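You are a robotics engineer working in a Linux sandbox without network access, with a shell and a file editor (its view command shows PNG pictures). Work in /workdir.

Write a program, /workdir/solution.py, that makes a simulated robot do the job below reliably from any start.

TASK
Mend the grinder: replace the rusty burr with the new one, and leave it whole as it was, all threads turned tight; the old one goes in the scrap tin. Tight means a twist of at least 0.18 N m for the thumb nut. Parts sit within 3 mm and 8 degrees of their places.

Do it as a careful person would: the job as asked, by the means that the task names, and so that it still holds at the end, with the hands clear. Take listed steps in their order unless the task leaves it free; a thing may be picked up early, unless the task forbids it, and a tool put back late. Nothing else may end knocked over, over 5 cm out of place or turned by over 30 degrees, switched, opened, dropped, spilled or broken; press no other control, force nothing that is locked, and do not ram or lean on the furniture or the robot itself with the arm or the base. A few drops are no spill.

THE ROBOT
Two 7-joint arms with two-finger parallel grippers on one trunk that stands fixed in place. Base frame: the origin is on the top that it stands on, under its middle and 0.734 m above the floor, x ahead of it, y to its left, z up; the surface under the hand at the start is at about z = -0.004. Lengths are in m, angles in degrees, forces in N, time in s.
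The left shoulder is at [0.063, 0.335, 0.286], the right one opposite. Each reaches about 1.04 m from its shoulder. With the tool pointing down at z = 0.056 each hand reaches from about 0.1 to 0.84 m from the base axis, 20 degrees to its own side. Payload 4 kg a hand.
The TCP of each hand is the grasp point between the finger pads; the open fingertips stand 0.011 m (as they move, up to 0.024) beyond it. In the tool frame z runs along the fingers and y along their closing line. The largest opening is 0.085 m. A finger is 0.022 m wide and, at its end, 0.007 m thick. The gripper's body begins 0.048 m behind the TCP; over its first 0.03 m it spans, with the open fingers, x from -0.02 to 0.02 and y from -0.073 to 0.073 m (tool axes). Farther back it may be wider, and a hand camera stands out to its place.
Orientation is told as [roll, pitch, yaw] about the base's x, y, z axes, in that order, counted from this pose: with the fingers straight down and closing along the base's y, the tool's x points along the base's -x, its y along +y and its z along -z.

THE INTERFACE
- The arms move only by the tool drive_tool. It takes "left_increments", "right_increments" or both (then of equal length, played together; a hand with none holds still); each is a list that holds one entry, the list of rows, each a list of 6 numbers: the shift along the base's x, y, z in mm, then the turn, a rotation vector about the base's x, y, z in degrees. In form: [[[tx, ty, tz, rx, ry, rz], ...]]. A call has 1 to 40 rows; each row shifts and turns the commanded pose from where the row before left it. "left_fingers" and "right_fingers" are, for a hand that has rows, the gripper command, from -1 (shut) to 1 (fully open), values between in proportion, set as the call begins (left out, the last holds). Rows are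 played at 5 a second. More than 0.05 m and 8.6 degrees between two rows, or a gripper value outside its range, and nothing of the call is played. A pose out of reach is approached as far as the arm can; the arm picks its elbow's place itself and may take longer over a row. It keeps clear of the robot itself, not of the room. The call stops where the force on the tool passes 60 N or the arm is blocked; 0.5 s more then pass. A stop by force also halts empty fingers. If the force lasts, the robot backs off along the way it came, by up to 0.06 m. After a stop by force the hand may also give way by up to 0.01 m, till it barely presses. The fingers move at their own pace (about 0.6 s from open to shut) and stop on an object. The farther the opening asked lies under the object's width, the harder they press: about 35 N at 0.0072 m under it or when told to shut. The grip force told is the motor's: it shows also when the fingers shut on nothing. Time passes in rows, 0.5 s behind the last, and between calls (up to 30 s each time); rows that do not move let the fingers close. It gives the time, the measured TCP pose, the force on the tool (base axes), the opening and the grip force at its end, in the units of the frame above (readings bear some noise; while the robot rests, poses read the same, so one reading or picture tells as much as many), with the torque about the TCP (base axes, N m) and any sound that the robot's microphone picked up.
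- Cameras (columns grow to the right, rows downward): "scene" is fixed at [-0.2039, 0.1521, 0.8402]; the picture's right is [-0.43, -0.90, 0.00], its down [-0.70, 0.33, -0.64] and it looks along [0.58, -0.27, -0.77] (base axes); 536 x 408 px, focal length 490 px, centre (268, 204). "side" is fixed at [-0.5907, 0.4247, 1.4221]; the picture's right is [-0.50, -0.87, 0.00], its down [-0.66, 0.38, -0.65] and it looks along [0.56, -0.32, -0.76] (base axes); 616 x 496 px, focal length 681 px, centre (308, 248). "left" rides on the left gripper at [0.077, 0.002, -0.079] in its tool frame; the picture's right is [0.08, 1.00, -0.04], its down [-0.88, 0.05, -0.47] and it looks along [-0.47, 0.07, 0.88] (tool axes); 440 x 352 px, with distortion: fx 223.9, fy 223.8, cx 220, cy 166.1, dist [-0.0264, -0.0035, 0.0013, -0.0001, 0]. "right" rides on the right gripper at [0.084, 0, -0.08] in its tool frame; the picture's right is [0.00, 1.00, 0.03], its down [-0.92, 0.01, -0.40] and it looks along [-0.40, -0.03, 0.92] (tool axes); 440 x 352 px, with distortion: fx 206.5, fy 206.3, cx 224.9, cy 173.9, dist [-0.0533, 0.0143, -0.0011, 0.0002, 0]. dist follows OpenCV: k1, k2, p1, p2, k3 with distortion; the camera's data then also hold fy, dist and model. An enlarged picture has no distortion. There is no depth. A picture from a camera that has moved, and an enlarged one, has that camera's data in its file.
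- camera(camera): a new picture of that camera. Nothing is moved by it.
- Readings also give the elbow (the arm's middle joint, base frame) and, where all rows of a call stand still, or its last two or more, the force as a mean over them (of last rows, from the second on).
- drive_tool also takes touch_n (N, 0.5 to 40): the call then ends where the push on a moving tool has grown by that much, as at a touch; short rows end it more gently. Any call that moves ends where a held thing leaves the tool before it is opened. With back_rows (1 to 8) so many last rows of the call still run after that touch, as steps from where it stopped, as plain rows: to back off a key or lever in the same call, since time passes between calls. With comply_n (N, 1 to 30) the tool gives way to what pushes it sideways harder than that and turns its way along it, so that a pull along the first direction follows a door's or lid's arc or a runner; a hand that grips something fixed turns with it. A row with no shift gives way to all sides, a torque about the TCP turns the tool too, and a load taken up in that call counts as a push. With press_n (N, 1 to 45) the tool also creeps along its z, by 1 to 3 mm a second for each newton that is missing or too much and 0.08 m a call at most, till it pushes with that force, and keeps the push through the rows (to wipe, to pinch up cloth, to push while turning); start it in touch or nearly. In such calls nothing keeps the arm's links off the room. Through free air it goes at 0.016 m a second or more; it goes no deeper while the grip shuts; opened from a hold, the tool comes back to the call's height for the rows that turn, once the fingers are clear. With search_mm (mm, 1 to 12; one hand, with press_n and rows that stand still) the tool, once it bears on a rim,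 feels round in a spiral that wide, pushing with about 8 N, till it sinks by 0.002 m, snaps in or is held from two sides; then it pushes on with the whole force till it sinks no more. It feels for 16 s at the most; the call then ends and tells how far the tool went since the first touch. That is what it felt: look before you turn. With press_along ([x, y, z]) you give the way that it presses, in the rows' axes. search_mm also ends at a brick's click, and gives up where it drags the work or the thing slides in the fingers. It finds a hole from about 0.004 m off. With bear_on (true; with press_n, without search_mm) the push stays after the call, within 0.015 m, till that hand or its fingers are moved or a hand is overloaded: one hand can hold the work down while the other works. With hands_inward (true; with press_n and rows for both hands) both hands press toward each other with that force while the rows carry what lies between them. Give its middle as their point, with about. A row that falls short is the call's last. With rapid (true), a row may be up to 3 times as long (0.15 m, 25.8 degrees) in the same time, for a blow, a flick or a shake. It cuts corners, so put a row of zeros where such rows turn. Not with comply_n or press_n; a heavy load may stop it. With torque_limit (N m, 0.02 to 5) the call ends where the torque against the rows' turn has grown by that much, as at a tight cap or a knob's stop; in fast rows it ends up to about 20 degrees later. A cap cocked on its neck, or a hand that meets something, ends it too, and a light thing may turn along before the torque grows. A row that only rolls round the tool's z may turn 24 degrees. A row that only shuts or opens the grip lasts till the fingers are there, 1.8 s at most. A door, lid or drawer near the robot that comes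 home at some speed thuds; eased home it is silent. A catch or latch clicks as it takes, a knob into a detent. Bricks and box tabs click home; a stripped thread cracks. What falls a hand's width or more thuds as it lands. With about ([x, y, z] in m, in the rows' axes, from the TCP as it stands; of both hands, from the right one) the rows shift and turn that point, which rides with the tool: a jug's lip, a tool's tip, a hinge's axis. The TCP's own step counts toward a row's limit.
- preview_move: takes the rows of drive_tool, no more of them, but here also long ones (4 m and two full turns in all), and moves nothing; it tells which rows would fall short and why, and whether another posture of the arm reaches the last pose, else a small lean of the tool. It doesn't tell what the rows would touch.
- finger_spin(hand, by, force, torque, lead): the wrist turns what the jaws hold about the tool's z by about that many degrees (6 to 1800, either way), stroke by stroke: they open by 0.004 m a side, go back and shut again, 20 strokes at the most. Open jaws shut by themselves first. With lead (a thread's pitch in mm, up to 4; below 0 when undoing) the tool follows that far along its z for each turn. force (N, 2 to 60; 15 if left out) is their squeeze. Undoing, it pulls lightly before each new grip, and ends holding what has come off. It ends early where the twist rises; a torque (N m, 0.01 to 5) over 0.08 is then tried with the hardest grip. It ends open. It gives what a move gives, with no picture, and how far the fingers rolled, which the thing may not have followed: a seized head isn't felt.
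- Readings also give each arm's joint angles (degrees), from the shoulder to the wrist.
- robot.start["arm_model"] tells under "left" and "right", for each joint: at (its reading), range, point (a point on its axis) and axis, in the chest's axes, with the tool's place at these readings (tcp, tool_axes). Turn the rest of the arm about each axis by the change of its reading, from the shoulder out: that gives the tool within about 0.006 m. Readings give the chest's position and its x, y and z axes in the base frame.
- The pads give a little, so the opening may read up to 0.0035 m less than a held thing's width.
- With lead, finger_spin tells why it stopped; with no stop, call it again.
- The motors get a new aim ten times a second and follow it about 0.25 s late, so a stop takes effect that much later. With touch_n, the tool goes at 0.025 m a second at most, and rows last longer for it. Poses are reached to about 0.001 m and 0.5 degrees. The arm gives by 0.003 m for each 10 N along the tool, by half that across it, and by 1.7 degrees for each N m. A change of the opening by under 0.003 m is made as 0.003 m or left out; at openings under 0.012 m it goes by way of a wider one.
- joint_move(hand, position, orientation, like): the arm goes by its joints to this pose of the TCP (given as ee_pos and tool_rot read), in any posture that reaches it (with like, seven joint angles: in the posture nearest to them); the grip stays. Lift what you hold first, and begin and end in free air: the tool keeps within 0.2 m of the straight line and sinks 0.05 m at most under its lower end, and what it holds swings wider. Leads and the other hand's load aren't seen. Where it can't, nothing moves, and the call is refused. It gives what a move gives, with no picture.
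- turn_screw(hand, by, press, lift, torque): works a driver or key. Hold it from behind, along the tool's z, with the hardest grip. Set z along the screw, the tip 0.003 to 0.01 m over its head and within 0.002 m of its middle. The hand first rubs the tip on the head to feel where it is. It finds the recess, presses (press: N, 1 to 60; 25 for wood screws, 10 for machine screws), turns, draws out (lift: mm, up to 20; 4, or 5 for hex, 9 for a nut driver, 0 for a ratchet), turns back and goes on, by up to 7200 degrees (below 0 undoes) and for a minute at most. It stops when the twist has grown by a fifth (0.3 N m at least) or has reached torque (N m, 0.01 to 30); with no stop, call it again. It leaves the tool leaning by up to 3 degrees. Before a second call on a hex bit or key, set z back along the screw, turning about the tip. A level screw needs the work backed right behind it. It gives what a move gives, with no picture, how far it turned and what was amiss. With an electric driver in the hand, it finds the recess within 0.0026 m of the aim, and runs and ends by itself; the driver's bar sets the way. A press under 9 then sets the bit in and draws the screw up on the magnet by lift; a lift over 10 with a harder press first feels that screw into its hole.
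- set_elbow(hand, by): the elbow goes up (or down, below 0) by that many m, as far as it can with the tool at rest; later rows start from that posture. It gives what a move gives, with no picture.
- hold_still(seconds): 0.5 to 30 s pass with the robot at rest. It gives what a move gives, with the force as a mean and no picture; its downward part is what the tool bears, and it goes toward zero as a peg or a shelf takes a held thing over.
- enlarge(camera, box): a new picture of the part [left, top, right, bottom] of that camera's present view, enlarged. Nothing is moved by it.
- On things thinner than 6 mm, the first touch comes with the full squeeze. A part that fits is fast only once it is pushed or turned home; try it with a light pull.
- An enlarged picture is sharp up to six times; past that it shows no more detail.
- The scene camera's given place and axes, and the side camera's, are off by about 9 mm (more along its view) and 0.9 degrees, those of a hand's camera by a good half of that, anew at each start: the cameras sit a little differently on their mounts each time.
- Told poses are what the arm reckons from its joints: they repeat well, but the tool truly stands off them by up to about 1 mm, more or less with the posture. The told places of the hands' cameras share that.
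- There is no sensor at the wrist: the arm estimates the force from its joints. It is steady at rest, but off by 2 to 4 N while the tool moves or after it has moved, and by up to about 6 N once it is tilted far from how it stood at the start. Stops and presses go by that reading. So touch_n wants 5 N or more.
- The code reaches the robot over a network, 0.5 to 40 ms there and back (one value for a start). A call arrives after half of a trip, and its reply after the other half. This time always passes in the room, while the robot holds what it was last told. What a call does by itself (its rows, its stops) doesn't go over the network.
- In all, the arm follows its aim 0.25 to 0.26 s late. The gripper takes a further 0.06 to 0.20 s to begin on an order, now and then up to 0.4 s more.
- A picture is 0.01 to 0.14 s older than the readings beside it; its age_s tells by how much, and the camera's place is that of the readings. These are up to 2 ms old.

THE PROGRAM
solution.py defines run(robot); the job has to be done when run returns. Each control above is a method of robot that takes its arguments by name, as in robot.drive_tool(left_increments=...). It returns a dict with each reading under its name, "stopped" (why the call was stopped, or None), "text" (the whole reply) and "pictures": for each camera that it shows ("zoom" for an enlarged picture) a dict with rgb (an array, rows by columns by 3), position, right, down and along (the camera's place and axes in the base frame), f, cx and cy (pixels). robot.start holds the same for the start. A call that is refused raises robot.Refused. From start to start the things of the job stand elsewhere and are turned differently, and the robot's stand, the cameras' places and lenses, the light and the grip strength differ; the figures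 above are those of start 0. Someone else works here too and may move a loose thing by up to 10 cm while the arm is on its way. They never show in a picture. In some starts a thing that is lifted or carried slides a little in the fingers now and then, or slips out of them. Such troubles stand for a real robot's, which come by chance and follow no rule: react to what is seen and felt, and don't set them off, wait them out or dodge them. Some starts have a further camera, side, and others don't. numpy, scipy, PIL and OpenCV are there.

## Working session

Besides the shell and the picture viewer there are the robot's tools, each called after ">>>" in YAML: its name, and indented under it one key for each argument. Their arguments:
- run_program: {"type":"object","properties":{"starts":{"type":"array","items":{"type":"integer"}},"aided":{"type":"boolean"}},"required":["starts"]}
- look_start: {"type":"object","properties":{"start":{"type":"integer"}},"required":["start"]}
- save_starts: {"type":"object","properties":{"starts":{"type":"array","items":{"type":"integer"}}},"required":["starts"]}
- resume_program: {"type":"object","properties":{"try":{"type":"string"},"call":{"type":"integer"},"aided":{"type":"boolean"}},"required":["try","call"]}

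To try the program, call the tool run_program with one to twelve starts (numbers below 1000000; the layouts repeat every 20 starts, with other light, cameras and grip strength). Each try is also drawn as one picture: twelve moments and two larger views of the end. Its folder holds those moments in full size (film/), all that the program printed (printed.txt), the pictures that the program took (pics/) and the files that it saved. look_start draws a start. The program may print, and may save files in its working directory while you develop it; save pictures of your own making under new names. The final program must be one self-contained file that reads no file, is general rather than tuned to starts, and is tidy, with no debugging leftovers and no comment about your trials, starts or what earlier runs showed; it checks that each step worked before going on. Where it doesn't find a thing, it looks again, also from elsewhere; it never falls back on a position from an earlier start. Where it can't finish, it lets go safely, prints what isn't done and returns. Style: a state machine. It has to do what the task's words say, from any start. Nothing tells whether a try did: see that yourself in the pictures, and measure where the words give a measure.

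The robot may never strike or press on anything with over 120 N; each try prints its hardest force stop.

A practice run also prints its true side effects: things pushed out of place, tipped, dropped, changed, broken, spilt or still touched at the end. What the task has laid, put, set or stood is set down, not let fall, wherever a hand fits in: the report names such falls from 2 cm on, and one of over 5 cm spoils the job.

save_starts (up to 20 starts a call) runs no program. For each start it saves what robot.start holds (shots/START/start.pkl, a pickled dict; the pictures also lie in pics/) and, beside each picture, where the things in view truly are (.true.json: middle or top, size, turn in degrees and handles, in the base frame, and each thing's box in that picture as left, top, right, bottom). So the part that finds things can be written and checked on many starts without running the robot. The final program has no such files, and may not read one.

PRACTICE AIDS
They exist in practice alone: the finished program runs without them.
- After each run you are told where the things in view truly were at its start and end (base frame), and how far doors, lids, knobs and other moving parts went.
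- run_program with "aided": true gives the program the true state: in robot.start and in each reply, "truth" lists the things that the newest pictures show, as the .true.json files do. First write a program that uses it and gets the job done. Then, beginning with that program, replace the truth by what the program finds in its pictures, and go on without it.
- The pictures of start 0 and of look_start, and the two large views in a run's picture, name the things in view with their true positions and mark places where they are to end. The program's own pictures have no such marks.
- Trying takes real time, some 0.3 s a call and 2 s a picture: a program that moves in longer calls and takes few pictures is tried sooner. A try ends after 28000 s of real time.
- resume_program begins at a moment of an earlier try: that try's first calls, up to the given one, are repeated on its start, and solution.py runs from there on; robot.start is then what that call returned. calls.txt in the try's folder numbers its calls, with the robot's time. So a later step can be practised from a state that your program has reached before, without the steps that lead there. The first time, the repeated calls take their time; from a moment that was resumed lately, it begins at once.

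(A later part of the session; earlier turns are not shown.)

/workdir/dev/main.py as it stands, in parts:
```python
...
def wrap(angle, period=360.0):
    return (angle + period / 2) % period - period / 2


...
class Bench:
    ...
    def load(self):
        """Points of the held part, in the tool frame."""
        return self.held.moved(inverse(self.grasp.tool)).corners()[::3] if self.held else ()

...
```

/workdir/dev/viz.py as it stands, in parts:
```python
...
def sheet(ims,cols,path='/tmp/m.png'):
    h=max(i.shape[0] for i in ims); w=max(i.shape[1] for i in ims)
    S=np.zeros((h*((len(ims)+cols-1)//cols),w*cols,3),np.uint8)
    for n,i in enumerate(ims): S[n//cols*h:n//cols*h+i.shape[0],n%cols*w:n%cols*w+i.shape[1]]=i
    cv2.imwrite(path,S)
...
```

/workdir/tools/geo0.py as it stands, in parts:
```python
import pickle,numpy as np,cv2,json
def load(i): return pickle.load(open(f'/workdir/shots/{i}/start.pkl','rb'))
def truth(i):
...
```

View /tmp/m.png

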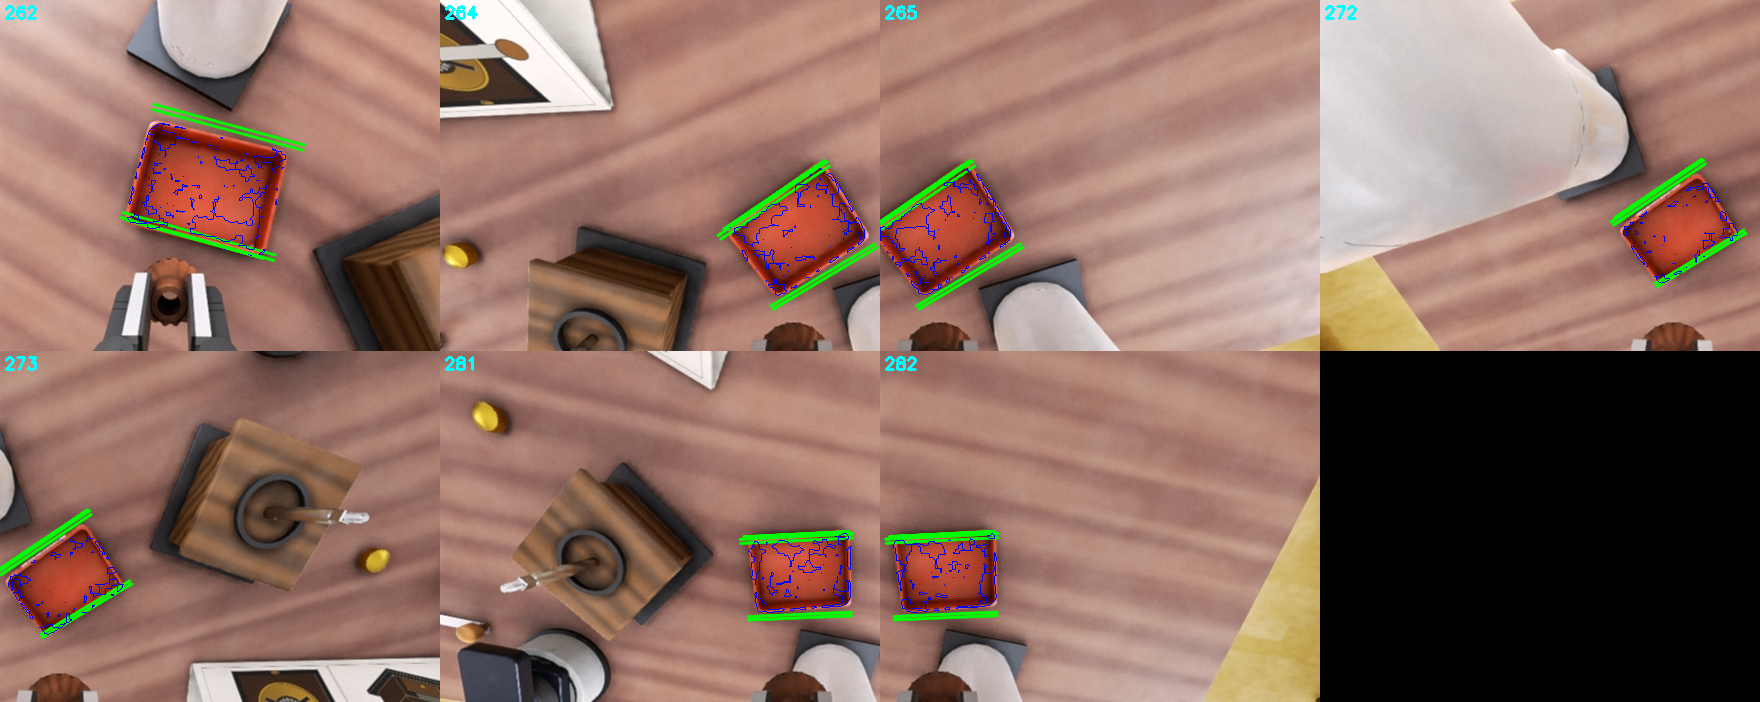

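```bash
cd /workdir; ls shots | wc -l; ls shots | tr '\n' ' '; ls shots/0 shots/0/pics; cat shots/0/pics/*scene.true.json | head -50; ls runs | tr '\n' ' '; df -h /workdir | tail -1; ls dev
```

```text
20
0 1 10 11 12 13 14 15 16 17 18 19 2 3 4 5 6 7 8 9 shots/0:
pics
start.pkl

shots/0/pics:
000_left.json
000_left.png
000_left.true.json
000_right.json
000_right.png
000_right.true.json
000_scene.json
000_scene.png
000_scene.true.json
000_side.json
000_side.png
000_side.true.json
{"time_s": 0.0, "things": [{"name": "grinder base", "centre": [0.201, -0.014, 0.088], "size": [0.127, 0.127, 0.184], "yaw": -57.0, "tilt": 0, "foot_top_z": [-0.004, 0.181], "box": [198, 270, 292, 355]}, {"name": "burr", "centre": [0.248, 0.098, 0.015], "size": [0.035, 0.035, 0.038], "yaw": -84.0, "tilt": 0, "foot_top_z": [-0.004, 0.034], "box": [170, 301, 190, 323]}, {"name": "brass hopper", "centre": [0.201, -0.014, 0.118], "size": [0.085, 0.085, 0.078], "yaw": -57.0, "tilt": 0, "foot_top_z": [0.079, 0.158], "box": [217, 252, 269, 299]}, {"name": "grinder crank", "centre": [0.223, -0.048, 0.173], "size": [0.099, 0.022, 0.03], "yaw": -57.0, "tilt": 0, "foot_top_z": [0.158, 0.188], "box": [236, 217, 274, 269]}, {"name": "thumb nut", "centre": [0.201, -0.014, 0.178], "size": [0.025, 0.025, 0.018], "yaw": -57.0, "tilt": 0, "foot_top_z": [0.169, 0.187], "box": [234, 249, 250, 266]}, {"name": "rusty burr", "centre": [0.201, -0.014, 0.098], "size": [0.035, 0.035, 0.038], "yaw": -57.0, "tilt": 0, "foot_top_z": [0.079, 0.117], "box": [234, 278, 254, 291]}, {"name": "scrap", "top": [0.273, -0.336, 0.0], "size": [0.101, 0.079], "yaw": -83.0}, {"name": "grinder leaflet", "centre": [0.467, -0.178, 0.129], "size": [0.42, 0.193, 0.265], "yaw": -80.0, "tilt": 0, "foot_top_z": [-0.004, 0.262], "box": [147, 42,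 360, 261]}, {"name": "scrap tin", "centre": [0.273, -0.336, 0.008], "size": [0.107, 0.085, 0.024], "yaw": -83.0, "tilt": 0, "foot_top_z": [-0.004, 0.02], "box": [338, 195, 402, 247]}]}002_start0 003_start0 004_start0 005_start0 006_start0 007_start0 008_start0 009_start0 010_start0 011_start0 012_start0 013_start0 014_start0 015_start0 016_start0 016_start1 016_start2 016_start3 016_start4 016_start5 016_start6 016_start7 016_start8 016_start9 017_start0 018_start0 019_start0 019_start1 019_start2 019_start3 020_start0 021_start0 021_start1 021_start2 021_start3 021_start4 021_start5 021_start6 021_start7 022_start10 022_start11 022_start8 022_start9 023_start12 023_start13 023_start14 023_start15 024_start12 025_start16 025_start17 025_start18 025_start19 025_start25 025_start26 025_start28 025_start31 026_start32 026_start33 026_start34 026_start35 027_start40 027_start41 027_start42 027_start43 027_start44 027_start45 027_start47 027_start49 027_start50 027_start52 028_start53 028_start54 028_start55 028_start56 028_start57 028_start58 028_start60 028_start61 028_start62 028_start63 029_start64 029_start66 029_start67 029_start68 029_start69 029_start70 029_start71 029_start72 029_start76 029_start77 030_start80 030_start81 030_start82 030_start83 030_start84 030_start85 030_start91 030_start97 031_start100 031_start104 031_start87 031_start88 031_start89 031_start90 031_start92 031_start93 032_start101 032_start102 032_start103 032_start106 032_start107 032_start94 032_start95 032_start96 032_start98 032_start99 033_start1000 033_start1001 033_start1002 033_start1003 033_start1004 033_start1005 033_start1006 033_start1007 033_start1008 033_start1009 034_start1000 034_start1001 034_start1002 034_start1003 034_start110 034_start112 034_start113 034_start114 034_start115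 034_start116 034_start118 034_start119 /dev/vda        252G  5.9G   76G   8% /
__pycache__
build.py
cal0.py
close.py
ed.py
flow.py
hooks.py
iksim.py
inhand.py
layouts.pkl
lg.sh
main.py
main_v2.py
mode.txt
moved.py
near.py
pal.py
pal2.py
pal3.py
resume.txt
ringfit.py
s.sh
seats.py
slips.py
spk.py
strk.py
sumry.sh
swiv.py
t1.py
t2.py
t52.py
track.py
viz.py
xlib.py
```

```bash
cd /workdir; head -20 runs/034_start116/calls.txt | cut -c1-160; cat runs/034_start116/pics/$(ls runs/034_start116/pics | grep zoom.json | head -1); echo; for r in runs/02[1-9]* runs/03*; do echo -n "$(basename $r):$(ls $r/pics 2>/dev/null| grep -c zoom.png)/$(ls $r/state 2>/dev/null | wc -l) "; done; python - <<'E'
import pickle
L=pickle.load(open('/workdir/dev/layouts.pkl','rb')); print(type(L), len(L))
E
nproc; free -g
```

```text
1 1.2 s drive_tool
2 2.4 s drive_tool
3 10.2 s joint_move
4 10.9 s drive_tool
5 12.1 s drive_tool
6 19.7 s joint_move
7 21.9 s drive_tool
8 24.0 s drive_tool
9 26.1 s drive_tool
10 28.0 s drive_tool
11 29.9 s drive_tool
12 29.9 s enlarge
13 30.0 s enlarge
14 31.5 s drive_tool
15 33.0 s drive_tool
16 33.0 s enlarge
17 33.1 s enlarge
18 35.0 s drive_tool
19 36.9 s drive_tool
20 38.6 s drive_tool
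{"position": [0.5072, 0.2199, 0.5396], "right": [0.0055, -1.0, -0.0075], "down": [-0.9998, -0.0054, -0.0185], "along": [0.0185, 0.0076, -0.9998], "f": 340.7, "cx": 356.6, "cy": 283.3, "age_s": 0.041}
021_start0:0/0 021_start1:0/0 021_start2:0/0 021_start3:0/0 021_start4:0/0 021_start5:0/0 021_start6:0/0 021_start7:0/0 022_start10:0/0 022_start11:0/0 022_start8:0/0 022_start9:0/0 023_start12:0/0 023_start13:0/0 023_start14:0/0 023_start15:0/0 024_start12:0/0 025_start16:0/48 025_start17:0/48 025_start18:0/57 025_start19:0/52 025_start25:0/48 025_start26:0/48 025_start28:0/77 025_start31:0/48 026_start32:0/0 026_start33:0/0 026_start34:0/0 026_start35:0/0 027_start40:0/20 027_start41:0/20 027_start42:0/28 027_start43:0/20 027_start44:0/20 027_start45:0/20 027_start47:0/27 027_start49:0/20 027_start50:0/20 027_start52:0/20 028_start53:0/0 028_start54:0/0 028_start55:0/0 028_start56:0/0 028_start57:0/0 028_start58:0/0 028_start60:0/0 028_start61:0/0 028_start62:0/0 028_start63:0/0 029_start64:0/0 029_start66:0/0 029_start67:0/0 029_start68:0/0 029_start69:0/0 029_start70:0/0 029_start71:0/0 029_start72:0/0 029_start76:0/0 029_start77:0/0 030_start80:0/0 030_start81:0/0 030_start82:0/0 030_start83:0/0 030_start84:0/0 030_start85:0/0 030_start91:0/0 030_start97:0/0 031_start100:0/0 031_start104:0/0 031_start87:0/0 031_start88:0/0 031_start89:0/0 031_start90:0/0 031_start92:0/0 031_start93:0/0 032_start101:0/0 032_start102:0/0 032_start103:0/0 032_start106:0/0 032_start107:0/0 032_start94:0/0 032_start95:0/0 032_start96:0/0 032_start98:0/0 032_start99:0/0 033_start1000:91/0 033_start1001:80/0 033_start1002:77/0 033_start1003:83/0 033_start1004:73/0 033_start1005:87/0 033_start1006:82/0 033_start1007:75/0 033_start1008:74/0 033_start1009:83/0 034_start1000:81/48 034_start1001:80/50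 034_start1002:77/48 034_start1003:93/55 034_start110:76/48 034_start112:82/50 034_start113:79/50 034_start114:86/58 034_start115:703/108 034_start116:136/76 034_start118:89/48 034_start119:78/48 <class 'dict'> 20
2
               total        used        free      shared  buff/cache   available
Mem:               3           0           3           0           0           3
Swap:              0           0           0
```

>>> save_starts:
  starts: [2000,2001,2002,2003,2004,2005,2006,2007,2008,2009,2010,2011,2012,2013,2014,2015,2016,2017,2018,2019]

```text
shots/2000: start.pkl, pics/000_scene.true.json, pics/000_right.true.json, pics/000_left.true.json, pics/000_side.true.json
shots/2001: start.pkl, pics/000_scene.true.json, pics/000_right.true.json, pics/000_left.true.json, pics/000_side.true.json
shots/2002: start.pkl, pics/000_scene.true.json, pics/000_right.true.json, pics/000_left.true.json, pics/000_side.true.json
shots/2003: start.pkl, pics/000_scene.true.json, pics/000_right.true.json, pics/000_left.true.json, pics/000_side.true.json
shots/2004: start.pkl, pics/000_scene.true.json, pics/000_right.true.json, pics/000_left.true.json, pics/000_side.true.json
shots/2005: start.pkl, pics/000_scene.true.json, pics/000_right.true.json, pics/000_left.true.json, pics/000_side.true.json
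shots/2006: start.pkl, pics/000_scene.true.json, pics/000_right.true.json, pics/000_left.true.json, pics/000_side.true.json
shots/2007: start.pkl, pics/000_scene.true.json, pics/000_right.true.json, pics/000_left.true.json, pics/000_side.true.json
shots/2008: start.pkl, pics/000_scene.true.json, pics/000_right.true.json, pics/000_left.true.json, pics/000_side.true.json
shots/2009: start.pkl, pics/000_scene.true.json, pics/000_right.true.json, pics/000_left.true.json, pics/000_side.true.json
shots/2010: start.pkl, pics/000_scene.true.json, pics/000_right.true.json, pics/000_left.true.json, pics/000_side.true.json
shots/2011: start.pkl, pics/000_scene.true.json, pics/000_right.true.json, pics/000_left.true.json, pics/000_side.true.json
shots/2012: start.pkl, pics/000_scene.true.json, pics/000_right.true.json, pics/000_left.true.json, pics/000_side.true.json
shots/2013: start.pkl, pics/000_scene.true.json, pics/000_right.true.json, pics/000_left.true.json, pics/000_side.true.json
shots/2014: start.pkl, pics/000_scene.true.json, pics/000_right.true.json, pics/000_left.true.json, pics/000_side.true.json
shots/2015: start.pkl, pics/000_scene.true.json, pics/000_right.true.json, pics/000_left.true.json, pics/000_side.true.json
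shots/2016: start.pkl, pics/000_scene.true.json, pics/000_right.true.json, pics/000_left.true.json, pics/000_side.true.json
shots/2017: start.pkl, pics/000_scene.true.json, pics/000_right.true.json, pics/000_left.true.json, pics/000_side.true.json
shots/2018: start.pkl, pics/000_scene.true.json, pics/000_right.true.json, pics/000_left.true.json, pics/000_side.true.json
shots/2019: start.pkl, pics/000_scene.true.json, pics/000_right.true.json, pics/000_left.true.json, pics/000_side.true.json
```

```bash
cd /workdir/dev; cat > tinhue.py <<'E'
from viz import *
import os
ims=[]
for s in sorted(map(int,os.listdir('/workdir/shots'))):
    out=[]
    for cam in ('scene','side','left','right'):
        p='/workdir/shots/%d/pics/000_%s'%(s,cam)
        if not os.path.exists(p+'.true.json'): continue
        T=[t for t in json.load(open(p+'.true.json'))['things'] if t['name']=='scrap tin']
        if not T or 'box' not in T[0]: continue
        rgb=cv2.imread(p+'.png')[:,:,::-1]; l,t,r,b=T[0]['box']
        crop=cv2.blur(rgb[t:b,l:r].astype(np.float32)/255,(3,3))
        if crop.size<300: continue
        h,sa,v=cv2.split(cv2.cvtColor(crop,cv2.COLOR_RGB2HSV)); h=wrap(h)
        m=(sa>.5)&(abs(h)<25)&(v>.12)
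        if m.sum()<80: continue
        out.append('%s h%5.1f s%.2f v%.2f'%(cam[:2],np.median(h[m]),np.median(sa[m]),np.median(v[m])))
        if cam=='scene': 
            c=((l+r)//2,(t+b)//2); im=cv2.getRectSubPix(np.ascontiguousarray(rgb[:,:,::-1]),(130,100),c); cv2.putText(im,str(s),(2,12),0,.4,(255,255,0)); ims.append(im)
    print(s,' | '.join(out))
sheet(ims,10)
E
python tinhue.py
```

```text
Traceback (most recent call last):
  File "/workdir/dev/tinhue.py", line 12, in <module>
    crop=cv2.blur(rgb[t:b,l:r].astype(np.float32)/255,(3,3))
cv2.error: OpenCV(4.12.0) /io/opencv/modules/imgproc/src/box_filter.dispatch.cpp:370: error: (-215:Assertion failed) !_src.empty() in function 'boxFilter'
```

View /tmp/m.png

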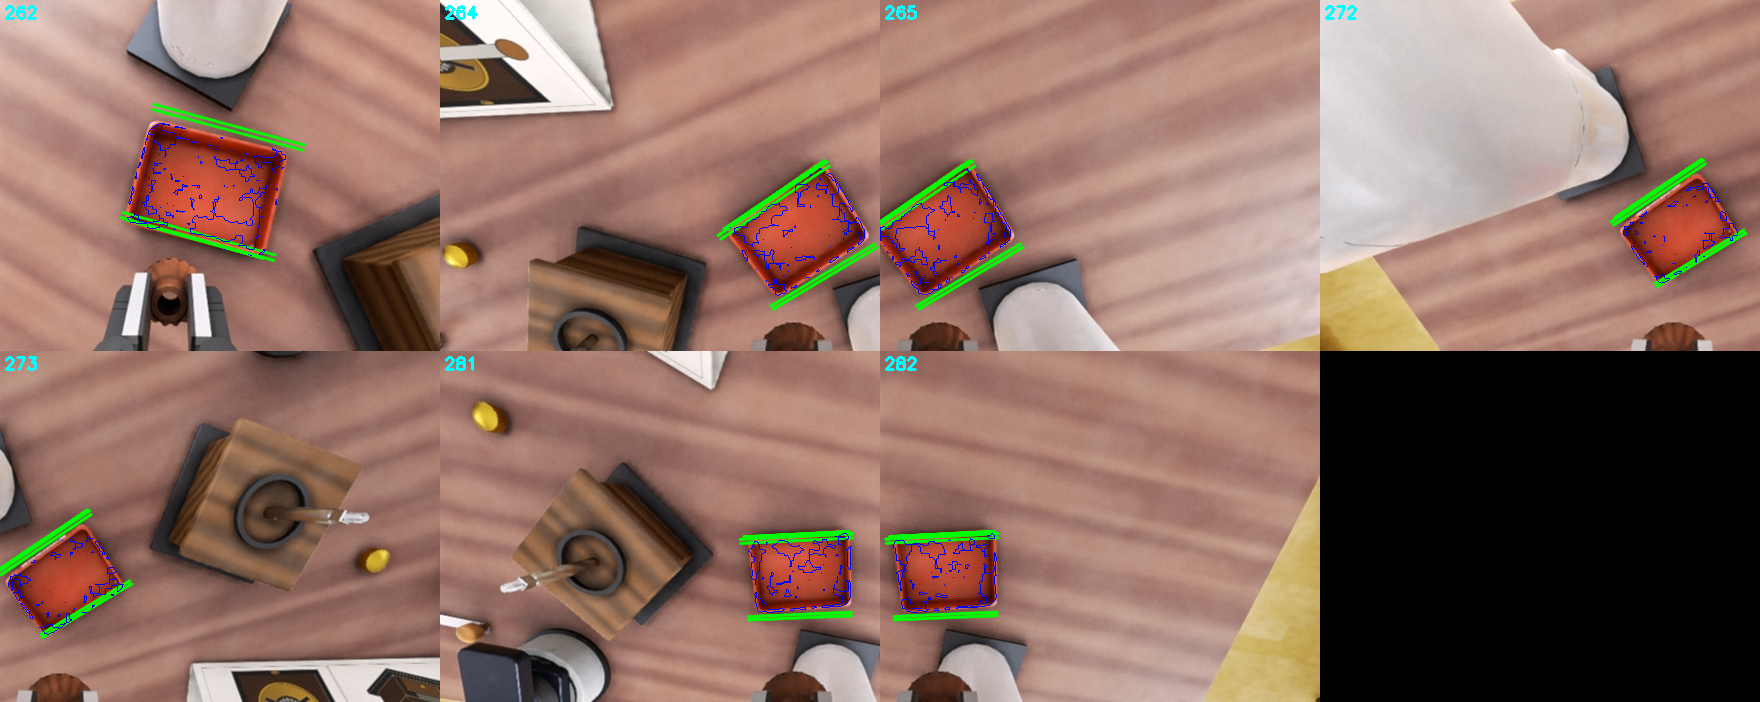

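```bash
cd /workdir/dev; sed -i "s/l,t,r,b=T\[0\]\['box'\]/l,t,r,b=np.maximum(T[0]['box'],0).tolist()\n        if rgb[t:b,l:r].size<300: continue/" tinhue.py; python tinhue.py
```

```text
0 sc h  3.4 s0.72 v0.57 | si h  6.6 s0.80 v0.56 | le h 15.6 s0.59 v0.48 | ri h  4.7 s0.69 v0.70
1 sc h -2.6 s0.73 v0.54 | si h  0.5 s0.71 v0.65 | le h -3.6 s0.68 v0.69 | ri h  1.7 s0.62 v0.61
2 
3 sc h  1.4 s0.72 v0.68 | si h  4.1 s0.78 v0.64 | le h  3.1 s0.64 v0.71 | ri h  5.6 s0.74 v0.85
4 sc h -1.2 s0.71 v0.78 | si h -0.4 s0.71 v0.67 | le h -2.3 s0.62 v0.65 | ri h -0.4 s0.68 v0.58
5 
6 
7 sc h -0.5 s0.75 v0.77 | si h  6.5 s0.79 v0.69 | le h  2.1 s0.59 v0.79 | ri h -4.2 s0.64 v0.70
8 
9 sc h  2.9 s0.74 v0.62 | si h  6.1 s0.73 v0.67 | le h -4.1 s0.65 v0.73 | ri h  5.4 s0.74 v0.48
10 sc h  3.0 s0.76 v0.62 | si h  6.2 s0.80 v0.64 | le h  8.9 s0.81 v0.79 | ri h  0.3 s0.69 v0.87
11 sc h  3.9 s0.78 v0.68 | si h  1.2 s0.71 v0.61 | le h -6.3 s0.74 v0.62 | ri h -3.4 s0.68 v0.72
12 sc h -0.5 s0.69 v0.58 | si h  3.2 s0.70 v0.59 | ri h  3.4 s0.68 v0.64
13 sc h  4.6 s0.75 v0.48 | si h  4.7 s0.72 v0.66 | ri h  2.9 s0.63 v0.68
14 sc h  1.8 s0.72 v0.60 | si h  3.9 s0.70 v0.66 | le h  2.9 s0.59 v0.56 | ri h  2.8 s0.67 v0.61
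15 
16 
17 sc h  1.9 s0.69 v0.53 | si h  4.4 s0.71 v0.68 | ri h  2.6 s0.65 v0.66
18 sc h  3.0 s0.76 v0.56 | si h  1.6 s0.77 v0.68 | ri h  6.7 s0.71 v0.50
19 sc h  6.4 s0.74 v0.55 | si h  0.0 s0.66 v0.69 | le h  4.6 s0.74 v0.51 | ri h  6.3 s0.71 v0.47
2000 sc h  8.6 s0.78 v0.58 | si h  0.6 s0.67 v0.50 | le h  3.0 s0.66 v0.69 | ri h  2.1 s0.65 v0.72
2001 sc h -7.3 s0.66 v0.63 | si h  2.5 s0.74 v0.69 | le h -1.2 s0.70 v0.63 | ri h -2.7 s0.70 v0.61
2002 sc h  4.8 s0.76 v0.58 | si h -5.5 s0.72 v0.71 | le h  1.1 s0.67 v0.74 | ri h  4.4 s0.64 v0.70
2003 sc h  9.4 s0.81 v0.64 | si h  6.0 s0.76 v0.67 | le h  7.2 s0.71 v0.63 | ri h 12.2 s0.72 v0.74
2004 sc h  1.2 s0.72 v0.49 | si h  3.1 s0.74 v0.68 | le h -0.9 s0.63 v0.68 | ri h  5.3 s0.66 v0.49
2005 sc h -3.0 s0.72 v0.49 | si h -5.1 s0.72 v0.53 | ri h -0.1 s0.63 v0.69
2006 
2007 sc h  0.1 s0.69 v0.75 | si h  4.4 s0.68 v0.64 | le h  0.5 s0.62 v0.75 | ri h  5.8 s0.67 v0.76
2008 
2009 sc h  5.1 s0.70 v0.61 | si h  5.4 s0.72 v0.55 | le h 10.8 s0.69 v0.62 | ri h  6.2 s0.67 v0.64
2010 sc h 11.0 s0.85 v0.70 | si h 10.7 s0.78 v0.62 | le h  3.7 s0.75 v0.76 | ri h  5.0 s0.71 v0.70
2011 
2012 sc h 10.5 s0.80 v0.57 | si h 10.6 s0.88 v0.65 | le h  4.1 s0.75 v0.63 | ri h  4.8 s0.73 v0.58
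2013 
2014 sc h  1.1 s0.71 v0.64 | si h -0.2 s0.70 v0.67 | le h -0.8 s0.70 v0.63 | ri h  1.6 s0.71 v0.57
2015 sc h  1.9 s0.77 v0.52 | si h  9.0 s0.83 v0.69 | le h  4.8 s0.75 v0.71 | ri h  3.8 s0.68 v0.60
2016 
2017 sc h  0.4 s0.69 v0.47 | si h -2.0 s0.70 v0.62 | le h -1.8 s0.64 v0.71 | ri h -1.9 s0.65 v0.71
2018 
2019 
```

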